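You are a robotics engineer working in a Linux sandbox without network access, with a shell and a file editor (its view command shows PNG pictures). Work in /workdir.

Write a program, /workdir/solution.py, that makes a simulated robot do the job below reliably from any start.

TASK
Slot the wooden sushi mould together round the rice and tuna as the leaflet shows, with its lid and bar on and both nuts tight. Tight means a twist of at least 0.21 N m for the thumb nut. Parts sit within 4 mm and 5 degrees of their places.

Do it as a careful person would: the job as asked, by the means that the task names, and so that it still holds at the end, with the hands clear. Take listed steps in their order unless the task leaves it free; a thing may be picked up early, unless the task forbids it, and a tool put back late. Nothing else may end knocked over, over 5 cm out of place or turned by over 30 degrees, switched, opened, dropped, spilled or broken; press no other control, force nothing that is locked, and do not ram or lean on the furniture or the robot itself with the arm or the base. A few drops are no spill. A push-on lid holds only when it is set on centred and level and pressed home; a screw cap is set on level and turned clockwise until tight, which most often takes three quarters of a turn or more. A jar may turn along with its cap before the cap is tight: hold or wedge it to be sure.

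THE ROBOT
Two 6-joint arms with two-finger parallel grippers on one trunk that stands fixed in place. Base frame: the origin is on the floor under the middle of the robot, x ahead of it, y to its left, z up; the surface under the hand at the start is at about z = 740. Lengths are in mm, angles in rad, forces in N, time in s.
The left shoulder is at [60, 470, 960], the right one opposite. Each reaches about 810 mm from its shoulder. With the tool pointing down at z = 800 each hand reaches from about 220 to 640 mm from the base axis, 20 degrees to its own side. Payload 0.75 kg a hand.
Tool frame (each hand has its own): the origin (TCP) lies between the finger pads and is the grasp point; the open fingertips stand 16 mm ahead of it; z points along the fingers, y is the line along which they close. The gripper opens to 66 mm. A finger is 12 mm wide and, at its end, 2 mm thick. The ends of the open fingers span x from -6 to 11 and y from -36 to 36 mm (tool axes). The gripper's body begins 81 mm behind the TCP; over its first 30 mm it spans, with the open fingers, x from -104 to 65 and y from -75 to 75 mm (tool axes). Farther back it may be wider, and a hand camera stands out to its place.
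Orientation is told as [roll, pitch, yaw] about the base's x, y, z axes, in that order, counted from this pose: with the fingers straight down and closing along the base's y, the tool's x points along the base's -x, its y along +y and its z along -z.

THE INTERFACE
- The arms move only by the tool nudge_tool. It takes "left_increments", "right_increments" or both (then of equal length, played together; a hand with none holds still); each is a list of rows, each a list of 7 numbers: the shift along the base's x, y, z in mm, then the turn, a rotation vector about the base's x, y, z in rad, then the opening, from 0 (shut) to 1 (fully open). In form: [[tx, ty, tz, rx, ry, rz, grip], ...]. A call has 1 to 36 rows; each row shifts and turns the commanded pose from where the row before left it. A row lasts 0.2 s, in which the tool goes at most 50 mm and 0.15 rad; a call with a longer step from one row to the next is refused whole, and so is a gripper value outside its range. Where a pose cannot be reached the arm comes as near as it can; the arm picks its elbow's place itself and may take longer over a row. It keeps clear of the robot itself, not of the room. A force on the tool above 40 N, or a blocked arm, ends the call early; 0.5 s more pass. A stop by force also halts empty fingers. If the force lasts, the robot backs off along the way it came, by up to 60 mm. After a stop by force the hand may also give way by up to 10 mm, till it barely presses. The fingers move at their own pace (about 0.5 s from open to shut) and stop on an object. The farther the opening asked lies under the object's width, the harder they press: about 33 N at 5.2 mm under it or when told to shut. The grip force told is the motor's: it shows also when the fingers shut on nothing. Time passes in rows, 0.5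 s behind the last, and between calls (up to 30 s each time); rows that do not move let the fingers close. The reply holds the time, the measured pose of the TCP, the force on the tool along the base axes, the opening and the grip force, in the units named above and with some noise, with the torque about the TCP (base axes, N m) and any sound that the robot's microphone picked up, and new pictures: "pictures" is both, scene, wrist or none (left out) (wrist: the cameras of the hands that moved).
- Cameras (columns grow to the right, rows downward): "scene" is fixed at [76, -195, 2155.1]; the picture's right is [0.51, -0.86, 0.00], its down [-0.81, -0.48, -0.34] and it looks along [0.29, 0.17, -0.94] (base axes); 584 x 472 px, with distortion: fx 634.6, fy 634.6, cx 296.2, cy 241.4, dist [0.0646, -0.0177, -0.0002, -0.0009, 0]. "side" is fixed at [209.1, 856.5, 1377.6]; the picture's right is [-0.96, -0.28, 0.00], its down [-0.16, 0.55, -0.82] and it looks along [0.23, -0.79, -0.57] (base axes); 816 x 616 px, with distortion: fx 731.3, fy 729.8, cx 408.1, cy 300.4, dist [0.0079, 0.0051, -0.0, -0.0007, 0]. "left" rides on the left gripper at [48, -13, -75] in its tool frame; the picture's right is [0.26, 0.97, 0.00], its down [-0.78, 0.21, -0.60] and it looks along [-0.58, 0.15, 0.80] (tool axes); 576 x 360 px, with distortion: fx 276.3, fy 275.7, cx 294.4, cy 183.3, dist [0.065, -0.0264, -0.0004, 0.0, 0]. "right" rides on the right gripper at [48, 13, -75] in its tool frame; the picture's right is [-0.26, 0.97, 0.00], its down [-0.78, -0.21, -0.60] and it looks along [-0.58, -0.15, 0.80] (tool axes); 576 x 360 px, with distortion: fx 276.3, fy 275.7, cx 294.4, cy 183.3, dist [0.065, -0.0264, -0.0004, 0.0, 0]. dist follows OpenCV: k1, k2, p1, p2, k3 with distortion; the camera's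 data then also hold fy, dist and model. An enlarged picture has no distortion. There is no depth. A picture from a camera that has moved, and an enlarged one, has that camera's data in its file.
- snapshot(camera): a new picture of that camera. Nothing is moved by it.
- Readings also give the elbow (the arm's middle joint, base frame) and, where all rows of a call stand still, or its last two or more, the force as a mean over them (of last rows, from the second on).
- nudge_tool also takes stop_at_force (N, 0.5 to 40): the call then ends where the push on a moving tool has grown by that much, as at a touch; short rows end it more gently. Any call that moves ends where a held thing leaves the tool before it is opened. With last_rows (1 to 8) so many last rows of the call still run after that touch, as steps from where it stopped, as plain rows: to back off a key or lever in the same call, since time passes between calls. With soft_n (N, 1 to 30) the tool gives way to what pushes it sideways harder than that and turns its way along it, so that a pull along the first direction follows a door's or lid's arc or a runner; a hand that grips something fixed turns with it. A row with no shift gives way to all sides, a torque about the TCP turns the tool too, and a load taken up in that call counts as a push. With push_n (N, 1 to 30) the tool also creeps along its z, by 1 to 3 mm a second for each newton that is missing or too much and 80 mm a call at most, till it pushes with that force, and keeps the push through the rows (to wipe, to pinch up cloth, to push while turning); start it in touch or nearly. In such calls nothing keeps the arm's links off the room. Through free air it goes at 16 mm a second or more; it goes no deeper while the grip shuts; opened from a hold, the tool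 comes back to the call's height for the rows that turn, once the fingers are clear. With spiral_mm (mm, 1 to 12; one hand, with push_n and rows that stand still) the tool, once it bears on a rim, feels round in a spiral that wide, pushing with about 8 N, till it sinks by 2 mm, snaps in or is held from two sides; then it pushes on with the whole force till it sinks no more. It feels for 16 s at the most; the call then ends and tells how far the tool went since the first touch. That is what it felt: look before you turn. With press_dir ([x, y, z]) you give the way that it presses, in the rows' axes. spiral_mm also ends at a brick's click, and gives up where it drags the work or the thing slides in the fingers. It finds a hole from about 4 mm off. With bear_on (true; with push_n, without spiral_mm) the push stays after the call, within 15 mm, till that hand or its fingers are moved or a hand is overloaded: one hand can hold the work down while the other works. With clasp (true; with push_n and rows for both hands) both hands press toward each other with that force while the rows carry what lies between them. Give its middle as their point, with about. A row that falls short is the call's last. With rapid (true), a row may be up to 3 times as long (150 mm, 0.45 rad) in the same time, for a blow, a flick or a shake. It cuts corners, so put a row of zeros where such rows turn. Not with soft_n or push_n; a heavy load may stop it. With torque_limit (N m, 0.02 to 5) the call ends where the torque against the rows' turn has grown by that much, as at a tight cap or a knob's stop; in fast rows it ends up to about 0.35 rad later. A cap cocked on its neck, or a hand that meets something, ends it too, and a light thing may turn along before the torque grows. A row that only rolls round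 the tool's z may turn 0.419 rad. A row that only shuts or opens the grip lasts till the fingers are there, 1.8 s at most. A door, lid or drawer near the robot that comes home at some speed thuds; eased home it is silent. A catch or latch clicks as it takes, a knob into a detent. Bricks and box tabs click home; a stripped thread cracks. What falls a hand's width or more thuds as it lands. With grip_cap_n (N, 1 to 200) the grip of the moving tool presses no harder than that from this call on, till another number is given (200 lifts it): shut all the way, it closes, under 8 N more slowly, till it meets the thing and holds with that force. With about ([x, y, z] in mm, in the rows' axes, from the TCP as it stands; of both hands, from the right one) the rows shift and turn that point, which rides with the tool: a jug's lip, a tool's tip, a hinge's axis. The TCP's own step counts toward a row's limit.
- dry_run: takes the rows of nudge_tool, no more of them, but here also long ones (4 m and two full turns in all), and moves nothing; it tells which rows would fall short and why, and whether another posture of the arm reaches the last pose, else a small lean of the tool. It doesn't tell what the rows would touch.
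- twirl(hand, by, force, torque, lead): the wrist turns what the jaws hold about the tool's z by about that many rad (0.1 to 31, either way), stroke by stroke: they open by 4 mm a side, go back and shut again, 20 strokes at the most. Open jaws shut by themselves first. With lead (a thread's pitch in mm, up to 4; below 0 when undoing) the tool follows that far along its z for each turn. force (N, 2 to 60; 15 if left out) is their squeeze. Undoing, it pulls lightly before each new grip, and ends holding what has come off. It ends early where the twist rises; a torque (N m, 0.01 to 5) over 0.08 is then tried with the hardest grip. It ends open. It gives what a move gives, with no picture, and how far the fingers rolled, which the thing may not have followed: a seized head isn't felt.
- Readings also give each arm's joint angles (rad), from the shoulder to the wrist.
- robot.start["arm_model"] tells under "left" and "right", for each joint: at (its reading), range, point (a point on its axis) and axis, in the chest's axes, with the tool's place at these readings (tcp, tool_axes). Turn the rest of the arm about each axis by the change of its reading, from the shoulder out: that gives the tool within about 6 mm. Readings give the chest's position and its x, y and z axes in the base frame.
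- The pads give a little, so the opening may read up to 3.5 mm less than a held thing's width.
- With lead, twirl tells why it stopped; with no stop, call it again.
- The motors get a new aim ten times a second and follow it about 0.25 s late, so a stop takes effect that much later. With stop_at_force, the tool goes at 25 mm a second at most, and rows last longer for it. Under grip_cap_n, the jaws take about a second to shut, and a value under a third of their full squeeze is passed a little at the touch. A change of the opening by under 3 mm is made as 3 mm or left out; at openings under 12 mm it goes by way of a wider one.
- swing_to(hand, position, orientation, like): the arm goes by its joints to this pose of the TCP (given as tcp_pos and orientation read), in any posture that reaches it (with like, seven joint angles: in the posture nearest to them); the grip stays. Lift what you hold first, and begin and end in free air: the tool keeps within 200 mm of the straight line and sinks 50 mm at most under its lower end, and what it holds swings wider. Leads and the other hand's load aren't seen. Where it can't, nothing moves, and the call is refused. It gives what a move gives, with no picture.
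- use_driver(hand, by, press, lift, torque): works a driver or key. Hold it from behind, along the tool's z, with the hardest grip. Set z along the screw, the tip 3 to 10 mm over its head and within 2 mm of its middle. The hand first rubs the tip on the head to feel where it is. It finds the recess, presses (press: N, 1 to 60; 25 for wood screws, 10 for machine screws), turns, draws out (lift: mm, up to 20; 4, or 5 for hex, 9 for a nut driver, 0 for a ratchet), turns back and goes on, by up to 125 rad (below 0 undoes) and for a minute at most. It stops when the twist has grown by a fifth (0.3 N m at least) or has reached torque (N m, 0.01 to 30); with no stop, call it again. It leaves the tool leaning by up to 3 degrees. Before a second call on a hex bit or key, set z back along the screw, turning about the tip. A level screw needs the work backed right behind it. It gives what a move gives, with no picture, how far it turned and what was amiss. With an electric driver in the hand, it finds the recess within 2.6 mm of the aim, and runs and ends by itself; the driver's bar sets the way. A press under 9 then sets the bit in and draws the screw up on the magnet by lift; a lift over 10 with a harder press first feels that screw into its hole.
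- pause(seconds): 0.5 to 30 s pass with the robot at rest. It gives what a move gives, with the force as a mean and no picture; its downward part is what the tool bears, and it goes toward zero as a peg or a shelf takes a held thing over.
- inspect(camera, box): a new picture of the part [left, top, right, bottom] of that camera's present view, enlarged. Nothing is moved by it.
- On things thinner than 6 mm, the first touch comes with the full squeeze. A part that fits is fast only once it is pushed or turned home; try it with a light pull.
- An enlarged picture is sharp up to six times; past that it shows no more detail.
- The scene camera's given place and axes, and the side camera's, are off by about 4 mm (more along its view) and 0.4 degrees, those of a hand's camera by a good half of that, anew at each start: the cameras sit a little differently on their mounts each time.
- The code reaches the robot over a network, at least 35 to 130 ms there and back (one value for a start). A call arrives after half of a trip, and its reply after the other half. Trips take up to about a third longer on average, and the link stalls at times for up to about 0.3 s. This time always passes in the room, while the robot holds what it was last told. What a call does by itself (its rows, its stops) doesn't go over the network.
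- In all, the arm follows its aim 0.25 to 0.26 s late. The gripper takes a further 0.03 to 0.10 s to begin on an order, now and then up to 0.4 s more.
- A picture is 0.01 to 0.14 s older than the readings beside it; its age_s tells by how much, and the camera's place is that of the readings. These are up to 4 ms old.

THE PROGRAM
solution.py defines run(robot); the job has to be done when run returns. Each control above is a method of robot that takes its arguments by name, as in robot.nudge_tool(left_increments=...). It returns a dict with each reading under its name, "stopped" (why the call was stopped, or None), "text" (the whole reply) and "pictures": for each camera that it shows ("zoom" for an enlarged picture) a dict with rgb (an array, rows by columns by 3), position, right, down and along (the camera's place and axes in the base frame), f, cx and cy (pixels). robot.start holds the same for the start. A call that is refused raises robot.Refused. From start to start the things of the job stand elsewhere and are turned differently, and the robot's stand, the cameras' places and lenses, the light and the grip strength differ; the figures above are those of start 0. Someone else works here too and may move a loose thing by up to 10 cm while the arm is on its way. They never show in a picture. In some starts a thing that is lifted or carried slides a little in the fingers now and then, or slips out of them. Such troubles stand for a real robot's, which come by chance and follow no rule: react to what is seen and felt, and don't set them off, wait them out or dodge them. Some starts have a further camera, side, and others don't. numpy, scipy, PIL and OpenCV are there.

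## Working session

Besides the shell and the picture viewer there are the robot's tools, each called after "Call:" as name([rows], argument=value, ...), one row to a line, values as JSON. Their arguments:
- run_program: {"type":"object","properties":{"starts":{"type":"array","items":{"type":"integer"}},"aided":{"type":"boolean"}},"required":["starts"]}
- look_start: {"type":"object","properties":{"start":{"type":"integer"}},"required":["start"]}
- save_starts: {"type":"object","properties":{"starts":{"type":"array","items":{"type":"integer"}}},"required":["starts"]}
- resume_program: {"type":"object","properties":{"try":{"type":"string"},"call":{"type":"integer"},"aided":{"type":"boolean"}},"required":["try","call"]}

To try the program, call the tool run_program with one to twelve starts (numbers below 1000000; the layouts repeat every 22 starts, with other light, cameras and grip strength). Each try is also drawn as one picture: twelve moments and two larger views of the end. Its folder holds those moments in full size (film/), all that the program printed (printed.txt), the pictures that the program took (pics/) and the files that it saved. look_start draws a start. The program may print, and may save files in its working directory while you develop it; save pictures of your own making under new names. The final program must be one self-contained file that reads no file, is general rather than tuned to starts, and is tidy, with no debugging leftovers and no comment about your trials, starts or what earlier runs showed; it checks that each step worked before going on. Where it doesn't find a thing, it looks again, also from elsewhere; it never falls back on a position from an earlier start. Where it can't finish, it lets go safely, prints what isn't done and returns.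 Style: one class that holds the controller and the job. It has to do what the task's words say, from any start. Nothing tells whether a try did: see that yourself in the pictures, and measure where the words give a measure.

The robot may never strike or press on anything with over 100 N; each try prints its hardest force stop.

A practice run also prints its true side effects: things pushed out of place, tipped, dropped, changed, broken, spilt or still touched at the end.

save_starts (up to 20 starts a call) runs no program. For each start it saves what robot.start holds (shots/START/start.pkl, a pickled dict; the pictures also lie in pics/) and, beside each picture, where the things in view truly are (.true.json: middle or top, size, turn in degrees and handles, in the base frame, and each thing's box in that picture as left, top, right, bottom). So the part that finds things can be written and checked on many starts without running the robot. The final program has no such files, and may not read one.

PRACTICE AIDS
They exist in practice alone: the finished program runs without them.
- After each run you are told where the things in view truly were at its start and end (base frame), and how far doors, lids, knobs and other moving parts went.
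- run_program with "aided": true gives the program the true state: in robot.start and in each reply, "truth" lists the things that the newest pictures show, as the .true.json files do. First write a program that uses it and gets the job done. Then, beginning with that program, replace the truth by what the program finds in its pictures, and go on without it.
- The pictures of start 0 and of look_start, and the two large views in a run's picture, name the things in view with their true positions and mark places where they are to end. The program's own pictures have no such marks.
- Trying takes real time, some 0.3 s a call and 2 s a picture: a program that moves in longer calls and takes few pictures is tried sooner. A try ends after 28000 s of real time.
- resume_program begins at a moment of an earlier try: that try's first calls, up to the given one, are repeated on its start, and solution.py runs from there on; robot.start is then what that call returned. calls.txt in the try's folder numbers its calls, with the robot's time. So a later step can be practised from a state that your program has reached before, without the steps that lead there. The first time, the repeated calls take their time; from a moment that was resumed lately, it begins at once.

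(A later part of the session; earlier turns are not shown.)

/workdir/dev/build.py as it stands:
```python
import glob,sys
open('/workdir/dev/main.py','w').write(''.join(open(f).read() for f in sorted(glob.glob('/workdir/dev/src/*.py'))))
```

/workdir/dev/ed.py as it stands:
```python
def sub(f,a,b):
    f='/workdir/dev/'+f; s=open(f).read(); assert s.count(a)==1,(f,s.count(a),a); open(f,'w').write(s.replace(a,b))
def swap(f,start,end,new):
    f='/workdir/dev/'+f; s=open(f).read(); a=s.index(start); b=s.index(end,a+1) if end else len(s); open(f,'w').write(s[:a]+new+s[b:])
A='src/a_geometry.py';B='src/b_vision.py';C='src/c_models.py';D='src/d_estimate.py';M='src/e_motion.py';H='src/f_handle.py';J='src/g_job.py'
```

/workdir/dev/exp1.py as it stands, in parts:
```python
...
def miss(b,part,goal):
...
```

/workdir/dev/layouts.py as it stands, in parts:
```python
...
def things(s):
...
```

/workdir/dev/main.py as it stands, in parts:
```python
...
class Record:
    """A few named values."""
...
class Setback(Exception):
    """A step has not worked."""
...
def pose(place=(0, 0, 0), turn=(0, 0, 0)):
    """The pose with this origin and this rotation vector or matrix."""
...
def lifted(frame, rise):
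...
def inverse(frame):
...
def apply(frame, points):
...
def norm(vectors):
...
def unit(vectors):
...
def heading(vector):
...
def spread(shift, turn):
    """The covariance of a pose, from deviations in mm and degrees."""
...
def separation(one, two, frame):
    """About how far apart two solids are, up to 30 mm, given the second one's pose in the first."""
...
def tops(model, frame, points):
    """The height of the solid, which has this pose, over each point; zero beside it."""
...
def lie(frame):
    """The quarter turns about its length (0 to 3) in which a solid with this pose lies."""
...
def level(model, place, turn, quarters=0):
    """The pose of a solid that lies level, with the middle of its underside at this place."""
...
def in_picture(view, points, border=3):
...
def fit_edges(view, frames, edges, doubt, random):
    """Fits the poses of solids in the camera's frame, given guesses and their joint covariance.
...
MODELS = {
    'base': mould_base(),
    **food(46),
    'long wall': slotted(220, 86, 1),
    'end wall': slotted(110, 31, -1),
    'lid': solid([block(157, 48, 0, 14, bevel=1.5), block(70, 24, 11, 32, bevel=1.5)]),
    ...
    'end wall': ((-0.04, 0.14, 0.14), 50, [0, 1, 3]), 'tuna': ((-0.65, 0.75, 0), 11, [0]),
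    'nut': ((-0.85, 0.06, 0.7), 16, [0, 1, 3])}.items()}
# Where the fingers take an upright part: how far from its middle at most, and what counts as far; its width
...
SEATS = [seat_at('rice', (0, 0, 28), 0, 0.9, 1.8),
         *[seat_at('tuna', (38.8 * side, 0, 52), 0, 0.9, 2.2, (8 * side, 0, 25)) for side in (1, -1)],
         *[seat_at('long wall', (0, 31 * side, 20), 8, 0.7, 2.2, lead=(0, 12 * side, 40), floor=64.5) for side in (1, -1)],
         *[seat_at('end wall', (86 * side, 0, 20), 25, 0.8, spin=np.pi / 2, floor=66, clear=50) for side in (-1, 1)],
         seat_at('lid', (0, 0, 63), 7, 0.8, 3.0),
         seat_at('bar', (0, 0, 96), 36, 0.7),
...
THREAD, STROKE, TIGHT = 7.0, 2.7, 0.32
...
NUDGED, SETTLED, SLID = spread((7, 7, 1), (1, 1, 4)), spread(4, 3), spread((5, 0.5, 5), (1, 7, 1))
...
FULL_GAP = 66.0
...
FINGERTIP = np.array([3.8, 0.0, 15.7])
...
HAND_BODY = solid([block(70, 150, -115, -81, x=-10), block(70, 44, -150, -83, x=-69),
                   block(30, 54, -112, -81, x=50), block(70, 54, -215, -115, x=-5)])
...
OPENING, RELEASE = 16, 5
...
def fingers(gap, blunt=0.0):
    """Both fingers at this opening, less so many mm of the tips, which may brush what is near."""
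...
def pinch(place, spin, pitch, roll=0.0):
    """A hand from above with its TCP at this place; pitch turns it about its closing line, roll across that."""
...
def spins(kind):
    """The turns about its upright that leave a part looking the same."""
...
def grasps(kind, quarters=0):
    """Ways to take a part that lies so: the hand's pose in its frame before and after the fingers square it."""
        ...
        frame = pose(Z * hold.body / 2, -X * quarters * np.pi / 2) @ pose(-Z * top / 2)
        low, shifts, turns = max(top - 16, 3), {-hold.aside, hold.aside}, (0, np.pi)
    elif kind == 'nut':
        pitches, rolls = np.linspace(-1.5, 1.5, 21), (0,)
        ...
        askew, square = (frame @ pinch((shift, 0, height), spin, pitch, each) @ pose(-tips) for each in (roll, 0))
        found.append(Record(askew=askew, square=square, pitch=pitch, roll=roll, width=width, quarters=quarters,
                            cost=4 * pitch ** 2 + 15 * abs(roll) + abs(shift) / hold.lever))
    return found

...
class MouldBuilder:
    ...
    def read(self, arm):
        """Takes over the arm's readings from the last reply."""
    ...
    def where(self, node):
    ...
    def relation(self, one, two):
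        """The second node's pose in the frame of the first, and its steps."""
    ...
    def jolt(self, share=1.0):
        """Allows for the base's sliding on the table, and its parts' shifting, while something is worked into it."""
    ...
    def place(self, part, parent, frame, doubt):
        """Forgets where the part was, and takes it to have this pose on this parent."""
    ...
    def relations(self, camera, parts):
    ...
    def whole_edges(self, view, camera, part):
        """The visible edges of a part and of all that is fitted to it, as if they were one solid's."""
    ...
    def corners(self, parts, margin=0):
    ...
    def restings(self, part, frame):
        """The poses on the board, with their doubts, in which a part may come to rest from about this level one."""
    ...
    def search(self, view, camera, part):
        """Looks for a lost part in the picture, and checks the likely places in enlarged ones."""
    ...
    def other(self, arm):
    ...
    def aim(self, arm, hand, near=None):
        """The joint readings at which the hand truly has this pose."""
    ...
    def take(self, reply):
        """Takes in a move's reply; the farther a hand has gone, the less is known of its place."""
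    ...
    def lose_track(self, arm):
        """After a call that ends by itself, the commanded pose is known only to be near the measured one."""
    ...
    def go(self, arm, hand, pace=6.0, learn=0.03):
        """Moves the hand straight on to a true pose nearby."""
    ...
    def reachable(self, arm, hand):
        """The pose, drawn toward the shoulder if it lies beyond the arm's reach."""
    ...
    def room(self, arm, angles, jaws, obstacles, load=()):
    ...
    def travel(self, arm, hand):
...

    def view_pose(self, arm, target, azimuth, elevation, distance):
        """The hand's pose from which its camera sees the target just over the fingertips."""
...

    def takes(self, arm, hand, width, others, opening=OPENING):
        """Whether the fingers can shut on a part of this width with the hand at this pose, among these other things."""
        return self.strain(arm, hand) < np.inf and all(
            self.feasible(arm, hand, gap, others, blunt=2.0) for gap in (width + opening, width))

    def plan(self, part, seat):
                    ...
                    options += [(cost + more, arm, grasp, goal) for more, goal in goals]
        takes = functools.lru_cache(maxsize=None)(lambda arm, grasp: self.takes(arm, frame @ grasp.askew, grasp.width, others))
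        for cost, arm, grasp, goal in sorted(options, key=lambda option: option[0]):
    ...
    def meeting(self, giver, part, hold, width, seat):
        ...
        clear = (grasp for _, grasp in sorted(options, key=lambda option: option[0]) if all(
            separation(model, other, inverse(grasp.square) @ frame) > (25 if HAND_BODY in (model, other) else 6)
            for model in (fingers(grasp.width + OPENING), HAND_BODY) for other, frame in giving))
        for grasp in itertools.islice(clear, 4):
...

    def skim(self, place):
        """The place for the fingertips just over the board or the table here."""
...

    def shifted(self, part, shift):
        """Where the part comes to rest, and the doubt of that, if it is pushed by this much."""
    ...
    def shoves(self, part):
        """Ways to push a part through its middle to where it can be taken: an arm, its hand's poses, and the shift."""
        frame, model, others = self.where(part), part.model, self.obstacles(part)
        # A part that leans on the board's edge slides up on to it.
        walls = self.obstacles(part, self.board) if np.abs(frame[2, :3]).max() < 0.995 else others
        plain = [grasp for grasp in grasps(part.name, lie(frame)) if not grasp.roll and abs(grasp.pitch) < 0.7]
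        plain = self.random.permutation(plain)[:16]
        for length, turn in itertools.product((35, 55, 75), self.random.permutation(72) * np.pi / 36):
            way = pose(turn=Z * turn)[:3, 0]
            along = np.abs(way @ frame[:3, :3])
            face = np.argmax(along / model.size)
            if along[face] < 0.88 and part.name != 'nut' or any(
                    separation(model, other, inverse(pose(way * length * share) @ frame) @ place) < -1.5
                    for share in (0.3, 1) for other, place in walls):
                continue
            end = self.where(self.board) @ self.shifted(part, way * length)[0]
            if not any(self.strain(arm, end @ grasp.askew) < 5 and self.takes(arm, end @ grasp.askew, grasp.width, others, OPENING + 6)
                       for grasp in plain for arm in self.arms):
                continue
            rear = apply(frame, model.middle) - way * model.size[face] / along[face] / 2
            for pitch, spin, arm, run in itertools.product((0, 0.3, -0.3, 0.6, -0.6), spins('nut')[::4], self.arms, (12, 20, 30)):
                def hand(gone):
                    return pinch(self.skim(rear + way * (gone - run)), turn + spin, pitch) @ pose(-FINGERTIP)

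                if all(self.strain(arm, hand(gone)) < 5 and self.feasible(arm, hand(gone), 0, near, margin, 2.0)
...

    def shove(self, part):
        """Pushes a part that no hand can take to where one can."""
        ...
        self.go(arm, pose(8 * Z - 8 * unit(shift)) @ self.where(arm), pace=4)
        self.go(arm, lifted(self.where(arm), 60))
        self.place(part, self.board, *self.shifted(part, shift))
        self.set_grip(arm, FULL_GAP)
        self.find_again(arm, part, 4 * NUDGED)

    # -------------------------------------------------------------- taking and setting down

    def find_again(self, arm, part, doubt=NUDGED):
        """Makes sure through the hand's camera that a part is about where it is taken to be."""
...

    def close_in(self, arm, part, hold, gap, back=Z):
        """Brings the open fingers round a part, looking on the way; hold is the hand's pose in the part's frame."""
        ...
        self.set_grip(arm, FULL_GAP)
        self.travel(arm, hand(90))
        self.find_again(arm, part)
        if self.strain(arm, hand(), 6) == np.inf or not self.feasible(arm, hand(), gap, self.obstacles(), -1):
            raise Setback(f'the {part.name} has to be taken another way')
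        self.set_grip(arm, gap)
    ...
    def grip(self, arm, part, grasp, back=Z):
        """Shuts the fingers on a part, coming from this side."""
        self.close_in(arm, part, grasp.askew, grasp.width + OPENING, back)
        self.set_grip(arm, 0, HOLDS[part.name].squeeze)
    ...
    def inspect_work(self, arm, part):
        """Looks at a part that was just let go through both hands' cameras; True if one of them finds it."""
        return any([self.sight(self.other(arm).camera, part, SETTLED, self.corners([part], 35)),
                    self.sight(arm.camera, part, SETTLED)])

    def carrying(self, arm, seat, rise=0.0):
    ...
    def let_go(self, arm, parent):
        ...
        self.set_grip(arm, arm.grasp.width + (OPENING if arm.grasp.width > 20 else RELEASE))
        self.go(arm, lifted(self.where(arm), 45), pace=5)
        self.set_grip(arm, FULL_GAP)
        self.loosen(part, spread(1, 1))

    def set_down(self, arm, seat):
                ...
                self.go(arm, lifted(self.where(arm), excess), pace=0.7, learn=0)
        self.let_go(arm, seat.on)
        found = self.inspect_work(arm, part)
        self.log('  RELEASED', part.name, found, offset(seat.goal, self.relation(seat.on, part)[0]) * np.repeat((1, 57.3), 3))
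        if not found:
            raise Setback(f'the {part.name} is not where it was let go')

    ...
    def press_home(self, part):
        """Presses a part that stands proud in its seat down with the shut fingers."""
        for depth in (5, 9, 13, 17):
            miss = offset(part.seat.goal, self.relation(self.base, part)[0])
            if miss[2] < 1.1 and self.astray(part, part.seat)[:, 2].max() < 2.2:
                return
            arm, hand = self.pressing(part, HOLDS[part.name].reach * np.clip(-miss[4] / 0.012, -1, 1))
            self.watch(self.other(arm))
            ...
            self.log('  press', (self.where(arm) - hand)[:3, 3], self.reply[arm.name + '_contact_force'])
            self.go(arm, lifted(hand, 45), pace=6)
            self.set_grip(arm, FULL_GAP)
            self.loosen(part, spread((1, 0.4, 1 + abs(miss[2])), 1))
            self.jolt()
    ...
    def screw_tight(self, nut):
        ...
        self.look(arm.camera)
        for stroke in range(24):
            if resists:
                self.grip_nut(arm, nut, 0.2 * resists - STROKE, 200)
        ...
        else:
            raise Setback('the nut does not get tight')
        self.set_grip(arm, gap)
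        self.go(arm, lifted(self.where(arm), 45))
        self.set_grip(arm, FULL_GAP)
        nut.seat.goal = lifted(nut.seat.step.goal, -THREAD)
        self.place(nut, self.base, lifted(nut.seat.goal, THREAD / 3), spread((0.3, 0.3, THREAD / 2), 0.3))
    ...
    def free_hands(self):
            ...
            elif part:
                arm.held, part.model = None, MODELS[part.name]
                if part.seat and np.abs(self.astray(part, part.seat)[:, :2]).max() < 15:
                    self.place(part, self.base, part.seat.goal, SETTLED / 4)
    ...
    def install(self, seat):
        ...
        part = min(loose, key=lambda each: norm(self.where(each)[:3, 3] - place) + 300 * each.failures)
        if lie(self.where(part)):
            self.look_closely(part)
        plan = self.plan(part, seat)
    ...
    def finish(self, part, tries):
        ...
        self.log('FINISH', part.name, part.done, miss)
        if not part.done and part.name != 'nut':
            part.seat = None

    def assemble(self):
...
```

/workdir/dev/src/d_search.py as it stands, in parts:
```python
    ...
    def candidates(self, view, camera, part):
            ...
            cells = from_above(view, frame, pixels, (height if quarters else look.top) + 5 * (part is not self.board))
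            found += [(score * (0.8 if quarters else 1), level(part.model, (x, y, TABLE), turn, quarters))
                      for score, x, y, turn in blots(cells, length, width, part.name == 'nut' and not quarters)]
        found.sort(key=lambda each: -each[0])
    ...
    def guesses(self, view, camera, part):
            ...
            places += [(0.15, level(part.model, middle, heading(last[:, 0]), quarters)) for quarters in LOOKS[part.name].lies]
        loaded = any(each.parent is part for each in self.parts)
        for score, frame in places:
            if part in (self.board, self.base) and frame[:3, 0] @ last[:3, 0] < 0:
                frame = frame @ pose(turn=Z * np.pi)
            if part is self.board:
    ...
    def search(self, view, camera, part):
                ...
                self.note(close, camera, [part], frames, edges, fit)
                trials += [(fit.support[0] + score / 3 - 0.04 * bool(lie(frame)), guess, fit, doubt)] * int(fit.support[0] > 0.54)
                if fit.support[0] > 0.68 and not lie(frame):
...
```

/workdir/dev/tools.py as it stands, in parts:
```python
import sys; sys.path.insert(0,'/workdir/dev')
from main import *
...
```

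```bash
cd /workdir/dev; cp -r src src_v029; cat > /tmp/e7.py <<'E'
import sys; sys.path.insert(0,'/workdir/dev')
from ed import *
S='src/d_search.py'
# withdraw
sub(H,'''        self.go(arm, lifted(self.where(arm), 45), pace=5)
        self.set_grip(arm, FULL_GAP)
        self.loosen(part, spread(1, 1))
''','''        self.withdraw(arm)
        self.loosen(part, spread(1, 1))
''')
sub(M,'''    def view_pose(self''','''    def withdraw(self, arm):
        """Lifts the empty hand till its fingers have room to open fully, and opens them."""
        obstacles = self.obstacles()
        for rise in (45, 60, 75, 90):
            hand = self.reachable(arm, lifted(self.where(arm), rise))
            if self.room(arm, self.aim(arm, hand), fingers(FULL_GAP), obstacles) > 7:
                break
        self.go(arm, hand, pace=6)
        self.set_grip(arm, FULL_GAP)

    def view_pose(self''')
sub(H,'''            self.go(arm, lifted(hand, 45), pace=6)
            self.set_grip(arm, FULL_GAP)
''','''            self.go(arm, lifted(hand, 8), pace=4)
            self.withdraw(arm)
''')
sub(J,'''        self.go(arm, lifted(self.where(arm), 45))
        self.set_grip(arm, FULL_GAP)
        nut.seat.goal''','''        self.withdraw(arm)
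        nut.seat.goal''')
sub(J,'''                self.go(arm, lifted(self.where(arm), 60))
''','''                self.withdraw(arm)
''')
sub(H,'''        return any([self.sight(self.other(arm).camera, part, SETTLED, self.corners([part], 35)),
                    self.sight(arm.camera, part, SETTLED)])
''','''        found = self.sight(self.other(arm).camera, part, SETTLED, self.corners([part], 35))
        return self.sight(arm.camera, part, SETTLED * (not found)) or found
''')
sub(H,'''        self.let_go(arm, seat.on)
''','''        self.let_go(arm, seat.on)
        fall = max(miss[:, 2].mean() - 3, 0)
        self.loosen(part, spread((0, 0, fall / 2), (0, fall / 8, 0)))
        self.jolt(0.2 * bool(seat.entry))
''')
sub(H,'''            if miss[2] < 1.1 and self.astray(part, part.seat)[:, 2].max() < 2.2:
                return
''','''            home = miss[2] < 1.5 and self.astray(part, part.seat)[:, 2].max() < 2.6
            if home or abs(miss[3]) > 0.14 and part.name != 'bar':
                return
''')
sub(H,'''        """Presses a part that stands proud in its seat down with the shut fingers."""''','''        """Presses a part that stands proud in its seat down with the shut fingers, unless it leans out of it."""''')
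sub(J,'''        if not part.done and part.name != 'nut':
            part.seat = None
''','''        if not part.done and part.name != 'nut' and (tries > 0 or miss[:2].max() > part.seat.slack or not part.seat.entry):
            part.seat = None
''')
# narrow opening
sub(C,'''        found.append(Record(askew=askew, square=square, pitch=pitch, roll=roll, width=width, quarters=quarters,
                            cost=4 * pitch ** 2 + 15 * abs(roll) + abs(shift) / hold.lever))
''','''        found += [Record(askew=askew, square=square, pitch=pitch, roll=roll, width=width, quarters=quarters, gap=width + opening,
                         cost=4 * pitch ** 2 + 15 * abs(roll) + abs(shift) / hold.lever + OPENING - opening)
                  for opening in ((OPENING,) if roll or quarters else (OPENING, OPENING // 2))]
''')
sub(H,'''    def takes(self, arm, hand, width, others, opening=OPENING):
        """Whether the fingers can shut on a part of this width with the hand at this pose, among these other things."""
        return self.strain(arm, hand) < np.inf and all(
            self.feasible(arm, hand, gap, others, blunt=2.0) for gap in (width + opening, width))
''','''    def takes(self, arm, frame, grasp, others, spare=0):
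        """Whether the arm has room for this grasp on a part that has this pose, among these other things."""
        return self.strain(arm, frame @ grasp.askew) < np.inf and all(
            self.feasible(arm, frame @ grasp.askew, gap, others, blunt=2.0) for gap in (grasp.gap + spare, grasp.width))
''')
sub(H,"self.takes(arm, frame @ grasp.askew, grasp.width, others))","self.takes(arm, frame, grasp, others))")
sub(H,"self.close_in(arm, part, grasp.askew, grasp.width + OPENING, back)","self.close_in(arm, part, grasp.askew, grasp.gap, back)")
sub(H,"for model in (fingers(grasp.width + OPENING), HAND_BODY)","for model in (fingers(grasp.gap), HAND_BODY)")
swap(H,'''        frame, model, others = self.where(part), part.model, self.obstacles(part)
        # A part''','''            for pitch, spin, arm, run''','''        frame, model, others = self.where(part), part.model, self.obstacles(part)
        flat = level(model, Z, heading(frame[:, 0]), lie(frame))[:3, :3]
        # A part that leans on the board's edge is best pushed up on to it.
        downhill = frame[:3, :3] @ flat[2] * (1, 1, 0)
        leans = norm(downhill) > 0.1
        walls = self.obstacles(part, self.board) if leans else others
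        plain = [grasp for grasp in grasps(part.name, lie(frame)) if not grasp.roll and grasp.cost < 6]
        plain = [plain[index] for index in self.random.permutation(len(plain))[:16]]
        pushes = [(length, pose(turn=Z * turn)[:3, 0]) for length in (35, 55, 75) for turn in np.arange(72) * np.pi / 36]
        for length, way in sorted(pushes, key=lambda push: push[0] + 150 * leans * push[1] @ unit(downhill) + 20 * self.random.random()):
            along = np.abs(way @ flat)
            face = np.argmax(along / model.size)
            if along[face] < 0.88 and part.name != 'nut' or any(
                    separation(model, other, inverse(pose(way * length * share) @ frame) @ place) < -1.5
                    for share in (0.3, 1) for other, place in walls):
                continue
            end = self.where(self.board) @ self.shifted(part, way * length)[0]
            if not any(self.strain(arm, end @ grasp.askew) < 5 and self.takes(arm, end, grasp, others, 6)
                       for grasp in plain for arm in self.arms):
                continue
            rear = apply(frame, model.middle) - way * model.size[face] / along[face] / 2
''')
sub(H,"(12, 20, 30)):","(12, 22, 35)):")
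sub(H,"turn + spin, pitch)","heading(way) + spin, pitch)")
sub(H,'''        self.go(arm, lifted(self.where(arm), 60))
        self.place(part, self.board, *self.shifted(part, shift))
        self.set_grip(arm, FULL_GAP)
        self.find_again(arm, part, 4 * NUDGED)
''','''        self.place(part, self.board, *self.shifted(part, shift))
        self.withdraw(arm)
''')
swap(H,'''    def find_again(self''','''    def close_in(''','''    def find_again(self, arm, part):
        """Makes sure through the hand's camera that a part is about where it is taken to be."""
        if not self.sight(arm.camera, part, NUDGED):
            self.lose(part)
            self.search_all(arm.camera)
            raise Setback(f'the {part.name} is not where it was')

''')
sub(H,'''        self.travel(arm, hand(90))
        self.find_again(arm, part)
''','''        self.travel(arm, hand(90))
        if len(self.whole_edges(arm.camera.lens, arm.camera, part)) >= 20:
            self.find_again(arm, part)
''')
# closer looks
sub(J,'''        if lie(self.where(part)):
            self.look_closely(part)''','''        if part.failures or lie(self.where(part)):
            self.look_closely(part)''')
sub(J,'''                arm.held, part.model = None, MODELS[part.name]
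''','''                arm.held, part.model, part.failures = None, MODELS[part.name], 1
''')
sub(C,"'nut': ((-0.85, 0.06, 0.7), 16, [0, 1, 3])","'nut': ((-0.85, 0.06, 0.7), 16, [0, 2, 1, 3])")
sub(S,"part.name == 'nut' and not quarters)]","part.name == 'nut' and quarters % 2 == 0)]")
sub(C,'''        low, shifts, turns = max(top - 16, 3), {-hold.aside, hold.aside}, (0, np.pi)
''','''        low, shifts = max(top - 16, 3), {-hold.aside, hold.aside}
        turns = (0, np.pi) if quarters % 2 else turns
''')
E
python /tmp/e7.py; python build.py; OMP_NUM_THREADS=1 timeout 500 python /tmp/q6.py
cat > /tmp/q7.py <<'E'
import sys; sys.path.insert(0,'/workdir/dev')
from tools import *
import glob,os; os.chdir('/tmp')
Logged.log=lambda s,*a: print('   ',*a)
for f,kind,seat in (('029_start17/state/seat6','lid',7),('029_start17/state/setback3','lid',7),('029_start6/state/seat1','tuna',2),('029_start9/state/setback3','end wall',6)):
    b,e=load(f'/workdir/runs/{f}.pkl')
    for p in b.kind(kind):
        if p.seat: continue
        t0=time.time(); print(f,kind,apply(b.where(p),p.model.middle),lie(b.where(p)),b.where(p)[:3,2].round(2).tolist())
        r=b.plan(p,SEATS[seat]); print('  plan',bool(r),round(time.time()-t0,1))
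        t0=time.time(); r=next(b.shoves(p),None)
        print('  shove',r and (r[0].name,r[1][0][:3,3],r[1][-1][:3,3],r[1][0][:3,2],r[2]),round(time.time()-t0,1))
E
OMP_NUM_THREADS=1 timeout 500 python /tmp/q7.py
```

```text
028_start2 nut [ 505.9 -381.8  758. ] 0
    PLAN nut right cost 0.0 direct [ 0.   0.  19.7] pitch 0.0 roll 0 lie 0
  plan True 0.1
  shove ('right', array([ 534.8, -406. ,  759.5]), array([ 502.2, -378.7,  769.2]), array([ 0.,  0., -1.]), array([-26.8,  22.5,   0. ])) 0.1
028_start2 nut [ 331.3 -197.4  755.2] 3
    PLAN nut right cost 12.0 DETOUR [ -3.8 -14.7   8. ] pitch 0.0 roll 0 lie 3
  plan True 1.2
  shove ('right', array([ 361.3, -201.2,  768.3]), array([ 318.8, -201.2,  759.5]), array([ 0.,  0., -1.]), array([-35.,   0.,   0.])) 0.1
028_start6 tuna [655.5 387.6 752.3] 0
  plan False 0.0
  shove ('left', array([699.3, 383.8, 758.9]), array([637.1, 389.2, 768.5]), array([ 0.3, -0. , -1. ]), array([-54.8,   4.8,   0. ])) 0.7
028_start9 nut [ 664.9 -199.1  754.1] 0
      spot [273.6   5.9 850.3] 4.621769073566958
    PLAN nut right cost 11.3 DETOUR [-6.4 -2.7 17.9] pitch -1.05 roll 0 lie 0
  plan True 0.0
  shove None 4.1
027_start2 tuna [511.8 424.3 776.7] 0
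    PLAN tuna left cost 0.4 direct [-1.   0.  19.4] pitch -0.3 roll 0 lie 0
  plan True 0.1
  shove ('left', array([488.3, 374. , 769.1]), array([506.3, 412.5, 769.1]), array([ 0.,  0., -1.]), array([14.8, 31.7,  0. ])) 0.2
029_start17/state/seat6 lid [664.6 480.4 763.8] 0 [0.32, -0.0, 0.95]
  plan False 0.1
  shove ('left', array([686.7, 594.5, 756.1]), array([665.3, 514.8, 756.1]), array([ 0.3, -0.1, -1. ]), array([-19.4, -72.4,   0. ])) 2.2
029_start17/state/setback3 lid [670.4 428.4 760.9] 0 [0.24, -0.01, 0.97]
  plan False 0.0
  shove None 0.0
029_start6/state/seat1 tuna [657.3 385.3 752.5] 0 [0.28, 0.02, 0.96]
  plan False 0.0
  shove ('left', array([694.1, 391.8, 756.7]), array([632.6, 380.9, 766.1]), array([ 0.3,  0.1, -1. ]), array([-54.2,  -9.6,   0. ])) 0.7
029_start9/state/setback3 end wall [276.8  62.9 790.6] 0 [-0.02, -0.04, 1.0]
  plan False 13.4
  shove None 0.0
```

```bash
cd /workdir/dev; cat > /tmp/q8.py <<'E'
import sys; sys.path.insert(0,'/workdir/dev')
from tools import *
import glob,os; os.chdir('/tmp')
Logged.log=lambda s,*a: print('   ',*a)
b,e=load('/workdir/runs/029_start17/state/seat6.pkl'); part=b.kind('lid')[0]; frame=b.where(part); model=part.model; others=b.obstacles(part); arm=b.left
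print(arm.shoulder)
way=-X
for length in (35,55,75):
    print(length,[round(separation(model,o,inverse(pose(way*length)@frame)@p),1) for o,p in b.obstacles(part,b.board)])
    end=b.where(b.board)@b.shifted(part,way*length)[0]; print(end[:3,3],end[:3,2])
    print(sum(b.strain(arm,end@g.askew)<5 and b.takes(arm,end,g,others,6) for g in grasps('lid') if not g.roll and g.cost<6))
rear=apply(frame,model.middle)-way*24
for pitch,spin,run in itertools.product((0.3,-0.3,0.6,-0.6),spins('nut')[::4],(12,22,35)):
    h=pinch(b.skim(rear+way*(-run)),heading(way)+spin,pitch)@pose(-FINGERTIP)
    if h[0,2]>0.1: print(pitch,round(spin,1),run,h[:3,3],round(b.strain(arm,h),1),why(b,arm,h,0,others),why(b,arm,h,0,[(model,frame)])[1:])
E
OMP_NUM_THREADS=1 python /tmp/q8.py
```

```text
[ 60.1 469.9 960. ]
35 [30.0, 30.0, 30.0, 30.0, 30.0, 30.0, 30.0, 30.0, 30.0, 30.0, 30.0, 30.0, np.float64(0.3)]
[629.7 480.5 749.2] [-0. -0.  1.]
165
55 [30.0, 30.0, 30.0, 30.0, 30.0, 30.0, 30.0, 30.0, 30.0, 30.0, 30.0, 30.0, np.float64(0.4)]
[609.7 480.5 749.1] [-0. -0.  1.]
198
75 [30.0, 30.0, 30.0, 30.0, 30.0, 30.0, 30.0, 30.0, 30.0, 30.0, 30.0, 30.0, np.float64(0.4)]
[589.7 480.5 749.1] [-0. -0.  1.]
198
0.3 0.0 12 [692.4 480.4 756.1] 3.2 ([-0.01, 1.08, 0.83, 0.02, 0.92, 3.14], np.float64(4.1), ('fing', 'desk')) (np.float64(-4.9), ('fing', 'lid'))
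0.3 0.0 22 [702.4 480.4 756.1] 4.5 ([-0.01, 1.14, 0.72, 0.02, 0.98, 3.14], np.float64(4.1), ('fing', 'desk')) (np.float64(-0.4), ('fing', 'lid'))
0.3 0.0 35 [715.4 480.4 756.1] inf ([-0.01, 1.25, 0.5, 0.01, 1.09, 3.15], np.float64(4.0), ('fing', 'desk')) (np.float64(7.4), ('fing', 'lid'))
-0.3 3.1 12 [699.6 480.4 758.3] 4.1 ([-0.01, 1.11, 0.77, 0.01, 0.96, 0.0], np.float64(4.3), ('fing', 'desk')) (np.float64(-2.1), ('fing', 'lid'))
-0.3 3.1 22 [709.6 480.4 758.3] 5.6 ([-0.01, 1.18, 0.63, 0.01, 1.03, 0.0], np.float64(4.3), ('fing', 'desk')) (np.float64(4.5), ('fing', 'lid'))
-0.3 3.1 35 [722.6 480.4 758.3] inf ([-0.01, 1.35, 0.29, 0.01, 1.2, 0.01], np.float64(4.3), ('fing', 'desk')) (np.float64(11.1), ('fing', 'lid'))
0.6 0.0 12 [688.6 480.4 753. ] 0.0 ([-0.02, 0.92, 1.28, 0.04, 0.34, 3.11], np.float64(1.8), ('fing', 'desk')) (np.float64(-7.6), ('fing', 'lid'))
0.6 0.0 22 [698.6 480.4 753. ] 0.1 ([-0.01, 0.95, 1.21, 0.04, 0.38, 3.12], np.float64(1.7), ('fing', 'desk')) (np.float64(-10.3), ('fing', 'lid'))
0.6 0.0 35 [711.6 480.4 753. ] 0.5 ([-0.01, 0.99, 1.12, 0.04, 0.42, 3.12], np.float64(1.7), ('fing', 'desk')) (np.float64(-5.9), ('fing', 'lid'))
-0.6 3.1 12 [694.9 480.4 757.3] 0.0 ([-0.01, 0.93, 1.25, 0.04, 0.36, -0.02], np.float64(2.2), ('fing', 'desk')) (np.float64(-9.3), ('fing', 'lid'))
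-0.6 3.1 22 [704.9 480.4 757.3] 0.2 ([-0.01, 0.96, 1.18, 0.04, 0.4, -0.02], np.float64(2.2), ('fing', 'desk')) (np.float64(-6.9), ('fing', 'lid'))
-0.6 3.1 35 [717.9 480.4 757.3] 0.8 ([-0.01, 1.01, 1.08, 0.03, 0.45, -0.01], np.float64(2.1), ('fing', 'desk')) (np.float64(-1.9), ('fing', 'lid'))
```

```bash
cd /workdir/dev; cat > /tmp/e8.py <<'E'
import sys; sys.path.insert(0,'/workdir/dev')
from ed import *
S='src/d_search.py'
swap(H,'''    def skim(self''','''    def shifted(''','''    def skim(self, place, floor):
        """The place for the fingertips just over the board or the table here, and not under the floor."""
        ring = place + 7 * np.c_[np.cos(spins('nut')), np.sin(spins('nut')), np.zeros(16)]
        board = self.where(self.board)
        return np.r_[place[:2], max(tops(self.board.model, board, ring).max() + 3, board[2, 3] + 3, floor)]

''')
swap(H,'''            rear = apply(frame, model.middle)''','''    def shove(self''','''            for pitch, spin in itertools.product((0, 0.3, -0.3, 0.45, -0.45, 0.6, -0.6), spins('nut')[::4]):
                def hand(gone):
                    return pinch(self.skim(middle + way * gone, floor), heading(way) + spin, pitch) @ pose(-FINGERTIP)

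                start = next(-run for run in itertools.count(model.size[face] / 2 - 10, 3)
                             if separation(fingers(0), model, inverse(hand(-run)) @ frame) > 5)
                for arm in self.arms:
                    if all(self.strain(arm, hand(gone)) < 5 and self.feasible(arm, hand(gone), 0, others, blunt=2.0)
                           for gone in (start, start + length + 6)):
                        yield arm, [hand(start + gone) for gone in np.arange(0, length + 7, 2.5)], way * length

''')
sub(H,'''inverse(pose(way * length * share) @ frame) @ place) < -1.5''','''inverse(pose(way * length * share + 3 * Z) @ frame) @ place) < -1''')
sub(H,'''        flat = level(model, Z, heading(frame[:, 0]), lie(frame))[:3, :3]
''','''        flat, middle = level(model, Z, heading(frame[:, 0]), lie(frame))[:3, :3], apply(frame, model.middle)
        floor = middle[2] + 5 if part.name == 'lid' and not lie(frame) else 0
''')
sub(J,'''        if not part.done and part.name != 'nut' and (tries > 0 or miss[:2].max() > part.seat.slack or not part.seat.entry):
''','''        if not part.done and part.name != 'nut' and (miss[:2].max() > part.seat.slack + 2 or part.name in ('rice', 'tuna', 'lid')):
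''')
sub(S,'''        loaded = any(each.parent is part for each in self.parts)
''','''        loaded = any(each.parent is part for each in self.parts)
        if part.parent and part not in (self.board, self.base):
            yield 0.15, self.board, self.relation(self.board, part)[0], SETTLED / 4
''')
E
python /tmp/e8.py; python build.py; OMP_NUM_THREADS=1 timeout 500 python /tmp/q7.py;  OMP_NUM_THREADS=1 timeout 500 python /tmp/q6.py
```

```text
029_start17/state/seat6 lid [664.6 480.4 763.8] 0 [0.32, -0.0, 0.95]
  plan False 0.1
  shove ('left', array([698.1, 486.3, 784.9]), array([658.7, 479.4, 784.9]), array([ 0.3,  0.1, -1. ]), array([-34.5,  -6.1,   0. ])) 0.1
029_start17/state/setback3 lid [670.4 428.4 760.9] 0 [0.24, -0.01, 0.97]
  plan False 0.0
  shove ('left', array([699.2, 436.1, 779.8]), array([660.5, 425.8, 779.8]), array([ 0.3,  0.1, -1. ]), array([-33.8,  -9.1,   0. ])) 0.1
029_start6/state/seat1 tuna [657.3 385.3 752.5] 0 [0.28, 0.02, 0.96]
  plan False 0.0
  shove ('left', array([699.9, 385.3, 758.7]), array([659.9, 385.3, 758.7]), array([ 0.4, -0. , -0.9]), array([-35.,   0.,   0.])) 0.1
029_start9/state/setback3 end wall [276.8  62.9 790.6] 0 [-0.02, -0.04, 1.0]
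  plan False 13.1
  shove None 0.1
028_start2 nut [ 505.9 -381.8  758. ] 0
    PLAN nut right cost 0.0 direct [ 0.   0.  19.7] pitch 0.0 roll 0 lie 0
  plan True 0.1
  shove ('right', array([ 529.8, -401.8,  759.5]), array([ 499.2, -376.1,  769.1]), array([ 0.,  0., -1.]), array([-26.8,  22.5,   0. ])) 0.1
028_start2 nut [ 331.3 -197.4  755.2] 3
    PLAN nut right cost 12.0 DETOUR [ -3.8 -14.7   8. ] pitch 0.0 roll 0 lie 3
  plan True 1.1
  shove ('right', array([ 356.3, -201.2,  768.3]), array([ 316.3, -201.2,  759.5]), array([ 0.,  0., -1.]), array([-35.,   0.,   0.])) 0.0
028_start6 tuna [655.5 387.6 752.3] 0
  plan False 0.0
  shove ('left', array([697.4, 380.2, 758.5]), array([658. , 387.2, 758.5]), array([ 0.4, -0.1, -0.9]), array([-34.5,   6.1,   0. ])) 0.1
028_start9 nut [ 664.9 -199.1  754.1] 0
      spot [273.6   5.9 850.3] 4.621769073566958
    PLAN nut right cost 11.3 DETOUR [-6.4 -2.7 17.9] pitch -1.05 roll 0 lie 0
  plan True 0.0
  shove ('right', array([ 677.6, -230.2,  755.7]), array([ 651.9, -199.6,  765. ]), array([ 0.3,  0.3, -0.9]), array([-22.5,  26.8,   0. ])) 3.5
027_start2 tuna [511.8 424.3 776.7] 0
    PLAN tuna left cost 0.4 direct [-1.   0.  19.4] pitch -0.3 roll 0 lie 0
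  plan True 0.1
  shove ('left', array([490.5, 378.7, 769.1]), array([507.4, 414.9, 769.1]), array([ 0.,  0., -1.]), array([14.8, 31.7,  0. ])) 0.2
```

```bash
cd /workdir/dev; cat > /tmp/q9.py <<'E'
import sys; sys.path.insert(0,'/workdir/dev')
from tools import *
import glob,os,re; os.chdir('/tmp')
Logged.log=lambda s,*a: None
for run in ['029_start14','029_start0','029_start3','029_start11','029_start15','029_start20']:
  L=open(f'/workdir/runs/{run}/log.txt').read().split('\n'); picks=[]
  for i,l in enumerate(L):
    if 'PLAN nut' in l:
        for m in L[i:i+8]:
            g=re.search(r'pic (\d+) .*nut',m)
            if g: picks.append(int(g[1])); break
    if 'FOUND nut' in l:
        for m in L[i:i-12:-1]:
            g=re.search(r'pic (\d+) scene nut[5-9]',m)
            if g: picks.append(int(g[1])); break
  for n in picks:
    b,e=load(f'/workdir/runs/{run}/look/{n:03d}.pkl'); v=lookview(e); cam=b.scene if e[0]=='scene' else getattr(b,e[0]).camera
    b2,_=load(f'/workdir/runs/{run}/look/{n+3:03d}.pkl')
    nuts=[p for p in b2.kind('nut') if not p.seat and in_picture(v,apply(inverse(b.where(cam))@b2.where(p),p.model.middle))]
    if not nuts: continue
    mid=apply(b2.where(nuts[0]),nuts[0].model.middle)
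    p=[q for q in b.parts+b.lost if q.name=='nut' and q.slot==nuts[0].slot][0]; out=[]
    for q in (0,2):
        rest,d=next(b.restings(p,level(p.model,mid,0,q))); b.place(p,b.board,rest,d)
        edges=[b.whole_edges(v,cam,p)]; frames,steps=b.relations(cam,[p])
        if len(edges[0])<15: out.append(None); continue
        out.append(round(float(fit_edges(v,frames,edges,steps@b.doubt@steps.T,b.random).support[0]),2))
    print(run,n,e[0],mid,out)
E
OMP_NUM_THREADS=1 python /tmp/q9.py; python v.py 029_start14 4 400 r265 c:0.3,0.2,0.7,0.7 r267 c:0,0,1,1 r278 r277
```

```text
029_start14 15 scene [ 608.4 -265.6  756.5] [0.63, 0.45]
029_start14 236 right [ 541.8 -314.7  780.9] [0.66, 0.52]
029_start14 257 right [ 607.9 -267.3  787.5] [0.59, 0.46]
029_start14 265 scene [ 484.7 -123.2  758.5] [0.57, 0.72]
029_start14 267 right [ 484.1 -123.2  790.7] [0.59, 0.59]
029_start14 280 left [322.   20.8 859.1] [0.59, 0.61]
029_start0 19 scene [ 579.3 -343.4  756.8] [0.64, 0.47]
029_start0 222 right [ 583.5 -347.5  756.2] [0.68, 0.54]
029_start0 243 right [ 583.5 -347.4  756.3] [0.68, 0.52]
029_start0 257 left [261.2   3.8 891.8] [0.69, 0.52]
029_start3 15 scene [ 531.5 -213.4  756.6] [0.65, 0.46]
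029_start3 16 scene [ 636.3 -312.4  748. ] [0.69, 0.48]
029_start3 202 right [ 534.6 -214.5  756. ] [0.6, 0.54]
029_start3 227 right [ 640.1 -313.4  747.4] [0.68, 0.52]
029_start3 241 left [270.4  13.1 889.7] [0.62, 0.48]
029_start11 14 scene [ 518.4 -351.5  746.8] [0.67, 0.44]
029_start11 209 right [ 521.4 -358.6  748. ] [0.69, 0.5]
029_start11 233 right [ 581.6 -323.6  787.9] [0.65, 0.53]
029_start11 248 left [278.7  13.7 892.4] [0.68, 0.52]
029_start15 14 scene [ 521.9 -328.9  757.7] [0.69, 0.42]
029_start15 267 right [ 528.6 -330.1  758.8] [0.63, 0.55]
029_start15 292 right [ 624.6 -255.5  788.2] [0.75, 0.46]
029_start15 305 left [273.7   2.5 889.1] [0.73, 0.53]
029_start20 238 right [ 632.9 -163.7  757.2] [0.5, 0.4]
029_start20 252 right [272.8 -77.3 892.9] [0.59, 0.49]
029_start20 293 left [271.8   2.  858.3] [0.68, 0.52]
```

View /tmp/m.png

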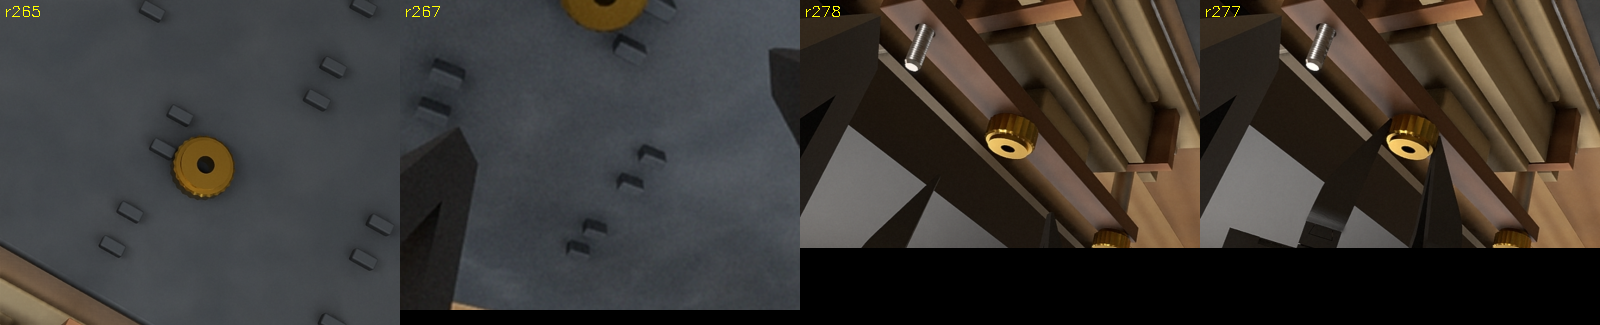

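```bash
cd /workdir/dev; cat > /tmp/e9.py <<'E'
import sys; sys.path.insert(0,'/workdir/dev')
from ed import *
S='src/d_search.py'
sub(S,"found += [(score * (0.8 if quarters else 1), level(","found += [(score * (0.8 if quarters and part.name != 'nut' else 1), level(")
sub(S,"fit.support[0] + score / 3 - 0.04 * bool(lie(frame))","fit.support[0] + score / 3")
E
python /tmp/e9.py; python build.py; cat > /tmp/q10.py <<'E'
import sys; sys.path.insert(0,'/workdir/dev')
from tools import *
import glob,os,re; os.chdir('/tmp')
Logged.log=lambda s,*a: print('   ',*a)
b,e=load('/workdir/runs/029_start14/state/ready.pkl' if 0 else '/workdir/runs/029_start14/look/267.pkl')
p=[q for q in b.kind('nut') if not q.seat][0]
for mid in ([484,-123,750],[600,-250,750],[420,200,750],[640,-100,750]):
    rest,d=next(b.restings(p,level(p.model,mid,0,2))); b.place(p,b.board,rest,d)
    t0=time.time(); r=b.plan(p,SEATS[10]); print(mid,bool(r),time.time()-t0)
    if r:
        arm,g=r; G,F=b.meeting(arm,p,g.square,g.width,SEATS[10]); print(g.square.round(2),G.square.round(2),(F@g.square).round(2),(F@G.square).round(2),sep='\n')
        print(min(separation(fingers(G.gap),fingers(30),inverse(G.square)@g.square),separation(fingers(30),fingers(30),inverse(G.square)@g.square)))
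E
OMP_NUM_THREADS=1 timeout 550 python /tmp/q10.py
```

```text
    PLAN nut right cost 12.3 DETOUR [ 0.5 -1.3 -3.5] pitch -0.15 roll 0 lie 2
[484, -123, 750] True 0.35711193084716797
[[-0.4 -0.9  0.1  0.5]
 [ 0.9 -0.4 -0.1 -1.3]
 [ 0.1 -0.   1.  -3.5]
 [ 0.   0.   0.   1. ]]
[[-1.   0.   0.   0. ]
 [ 0.   1.   0.   0. ]
 [ 0.   0.  -1.  19.7]
 [ 0.   0.   0.   1. ]]
[[ -0.2   0.9   0.3 319.4]
 [  0.2  -0.2   0.9  25.5]
 [  0.9   0.3  -0.2 975.5]
 [  0.    0.    0.    1. ]]
[[  0.7  -0.6  -0.3 325.3]
 [ -0.2   0.2  -1.   47.9]
 [  0.7   0.8   0.  976.3]
 [  0.    0.    0.    1. ]]
3.4690698267223397
    PLAN nut right cost 12.5 DETOUR [-0.9  0.4 -3.9] pitch -0.3 roll 0 lie 2
[600, -250, 750] True 0.15173888206481934
[[-0.9 -0.4  0.3 -0.9]
 [ 0.4 -0.9 -0.1  0.4]
 [ 0.3 -0.   1.  -3.9]
 [ 0.   0.   0.   1. ]]
[[ 0.7  0.7  0.   0. ]
 [ 0.7 -0.7  0.   0. ]
 [ 0.   0.  -1.  19.7]
 [ 0.   0.   0.   1. ]]
[[ -0.2   1.   -0.1 371.4]
 [  0.2   0.1   1.   -1.8]
 [  1.    0.1  -0.2 958.6]
 [  0.    0.    0.    1. ]]
[[ -0.8   0.5   0.1 368.1]
 [ -0.1   0.2  -1.   21.5]
 [ -0.5  -0.8  -0.1 960.2]
 [  0.    0.    0.    1. ]]
1.8835102592613833
    PLAN nut left cost 12.0 DETOUR [-1.5  3.5 -2.7] pitch 0.0 roll 0 lie 2
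[420, 200, 750] True 0.4242064952850342
[[ 0.4  0.9  0.  -1.4]
 [-0.9  0.4 -0.   3.5]
 [-0.   0.   1.  -2.7]
 [ 0.   0.   0.   1. ]]
[[-1.   0.   0.   0. ]
 [ 0.   1.   0.   0. ]
 [ 0.   0.  -1.  19.7]
 [ 0.   0.   0.   1. ]]
[[ -0.8   0.6  -0.1 396.7]
 [  0.1  -0.2  -1.  -12.4]
 [ -0.6  -0.8   0.1 978.1]
 [  0.    0.    0.    1. ]]
[[ -0.2   1.    0.1 390.4]
 [  0.1  -0.1   1.  -34.2]
 [  1.    0.2  -0.1 978.7]
 [  0.    0.    0.    1. ]]
3.578780953241713
    PLAN nut right cost 15.9 DETOUR [-5.6  5.6 -3. ] pitch -0.75 roll 0 lie 2
[640, -100, 750] True 0.09656572341918945
[[-0.5 -0.7  0.5 -5.6]
 [ 0.5 -0.7 -0.5  5.6]
 [ 0.7 -0.   0.7 -3. ]
 [ 0.   0.   0.   1. ]]
[[-0.9 -0.4  0.   0. ]
 [-0.4  0.9  0.   0. ]
 [ 0.   0.  -1.  19.7]
 [ 0.   0.   0.   1. ]]
[[ -0.    1.   -0.  366.8]
 [  0.5   0.    0.9 -13.9]
 [  0.9   0.   -0.5 962.6]
 [  0.    0.    0.    1. ]]
[[  0.9  -0.4   0.  366.2]
 [ -0.1  -0.2  -1.    9.9]
 [  0.4   0.9  -0.2 960.5]
 [  0.    0.    0.    1. ]]
5.503821947105095
```

```bash
cd /workdir/dev; cat exp4.py; cat ../solution.py; cat > /tmp/e10.py <<'E'
import sys; sys.path.insert(0,'/workdir/dev')
from ed import *
sub(H,'''> (25 if HAND_BODY in (model, other) else 6)
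            for model in (fingers(grasp.gap), HAND_BODY)''','''> (25 if HAND_BODY in (model, other) else 4.5)
            for model in (fingers(grasp.gap), fingers(grasp.width), HAND_BODY)''')
E
python /tmp/e10.py; python build.py; OMP_NUM_THREADS=1 timeout 550 python /tmp/q10.py | grep -v "^ *\[ *\[\|^ \[ "; grep HANDOVER ../runs/029_start2/log.txt
```

```text
from tools import *
def run(robot):
    b=begin(robot); b.quiet=True
    try:
        for arm in b.arms: b.anchor(arm)
        for arm in b.arms: b.park(arm)
        b.photograph(b.scene); T=list(b.robot.truth)
        for t in robot.start['truth']:
            if not any(o['name']==t['name'] and norm(np.array(o['centre'])-t['centre'])<5 for o in T): T.append(t)
        pickle.dump((T,b.robot.truth),open('truth.pkl','wb'))
        for y0,y1 in ((-600,600),(-600,-130),(-235,235),(130,600)):
            b.photograph(b.scene,np.array([[x,y,760] for x in (190,740) for y in (y0,y1)]))
        b.from_truth(T); b.look(b.scene,[b.board])
        for arm in b.arms:
            b.find_fingertips(arm,b.photograph(arm.camera)); b.flush()
            for az,t in ((2.2,[450,0,760]),(2.9,[520,arm.side*300,760]),(1.0,[380,arm.side*280,760])):
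                b.travel(arm,b.view_pose(arm,np.array(t),arm.side*az,1.0,360)); b.look(arm.camera)
            b.park(arm)
        b.mark('end')
    except Exception: print(traceback.format_exc()[-300:])
import sys; sys.path.insert(0,'/workdir/dev')
from exp5 import run
    PLAN nut right cost 12.3 DETOUR [ 0.5 -1.3 -3.5] pitch -0.15 roll 0 lie 2
[484, -123, 750] True 0.37957119941711426
7.241883581601385
    PLAN nut right cost 12.8 DETOUR [-10.3  -0.   -0.6] pitch 0.45 roll 0 lie 2
[600, -250, 750] True 0.13503265380859375
 [-0.9  0.4  0.   0. ]
4.992320927668391
    PLAN nut left cost 12.0 DETOUR [ 3.5  1.5 -2.7] pitch 0.0 roll 0 lie 2
[420, 200, 750] True 0.34865736961364746
 [-0.4 -0.9 -0.   1.4]
 [-0.  -0.   1.  -2.7]
 [-0.9 -0.4  0.   0. ]
7.082925089654834
    PLAN nut right cost 15.3 DETOUR [-5.6  5.6 -3. ] pitch -0.75 roll 0 lie 2
[640, -100, 750] True 0.1110231876373291
 [-0.4  0.9  0.   0. ]
5.503821947105095
[1067] HANDOVER [ 0.   0.  19.7] 0.0 [[ -0.    0.7  -0.8]
```

```bash
cd /workdir/dev; cat > /tmp/e11.py <<'E'
import sys; sys.path.insert(0,'/workdir/dev')
from ed import *
sub(J,"        for stroke in range(24):\n            if resists:","        for stroke in range(16):\n            if resists:")
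sub(J,'''        else:
            raise Setback('the nut does not get tight')
''','''        else:
            # Upside down, a nut drops over the thread and spins on the bar.
            self.place(nut, self.base, level(nut.model, nut.seat.step.goal[:3, 3] - THREAD * Z, 0, 2), spread(0.5, 0.5))
            nut.seat = None
            raise Setback('the nut does not get tight')
''')
E
python /tmp/e11.py; python build.py
cat > exp6.py <<'E'
from tools import *
class Dropper(Logged):
    chance=0.4; left_steps=None; dropped=()
    def pick(self,arm,part,grasp):
        r=np.random.default_rng(); self.left_steps=None
        if self.next_seat() not in self.dropped and not part.failures>1 and r.random()<self.chance:
            self.left_steps=int(r.integers(7,34)); self.dropped=(*self.dropped,self.next_seat())
        super().pick(arm,part,grasp)
    def follow(self,arm,path,learn=0.03,**o):
        if arm.held and self.left_steps is not None:
            if len(path)>self.left_steps:
                n=self.left_steps; self.left_steps=None
                if n: super().follow(arm,path[:n],0)
                self.log('DROP',arm.held.name,self.where(arm.held)[:3,3])
                self.set_grip(arm,arm.grasp.width+14); self.take(self.robot.pause(seconds=1)); self.set_grip(arm,0); self.lose_track(arm)
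                if not self.holding(arm): raise Setback(f'the {arm.held.name} has slipped from the fingers')
                path=path[n:]
            else: self.left_steps-=len(path)
        return super().follow(arm,path,learn,**o)
def run(robot):
    b=begin(robot); b.__class__=Dropper
    try: b.work()
    except Exception: b.log(traceback.format_exc()); print(traceback.format_exc()[-200:])
    b.flush()
E
cat > strip.py <<'E'
import ast,sys
src=open('/workdir/dev/main.py').read(); lines=src.split('\n'); kill=set(); HOOKS=('log','note','film','mark')
for n in ast.walk(ast.parse(src)):
    if isinstance(n,ast.Expr) and isinstance(n.value,ast.Call) and isinstance(n.value.func,ast.Attribute) and n.value.func.attr in HOOKS and getattr(n.value.func.value,'id','')=='self':
        kill|=set(range(n.lineno-1,n.end_lineno))
    if isinstance(n,ast.FunctionDef) and n.name in HOOKS: kill|=set(range(n.lineno-1,n.end_lineno+1))
out='\n'.join(l for i,l in enumerate(lines) if i not in kill); ast.parse(out)
open(sys.argv[1],'w').write(out); print(len(out.split('\n')),'lines')
E
python strip.py /workdir/dev/clean.py; printf "import sys; sys.path.insert(0,'/workdir/dev')\nfrom exp6 import run\n" > ../solution.py
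```

```text
1877 lines
```

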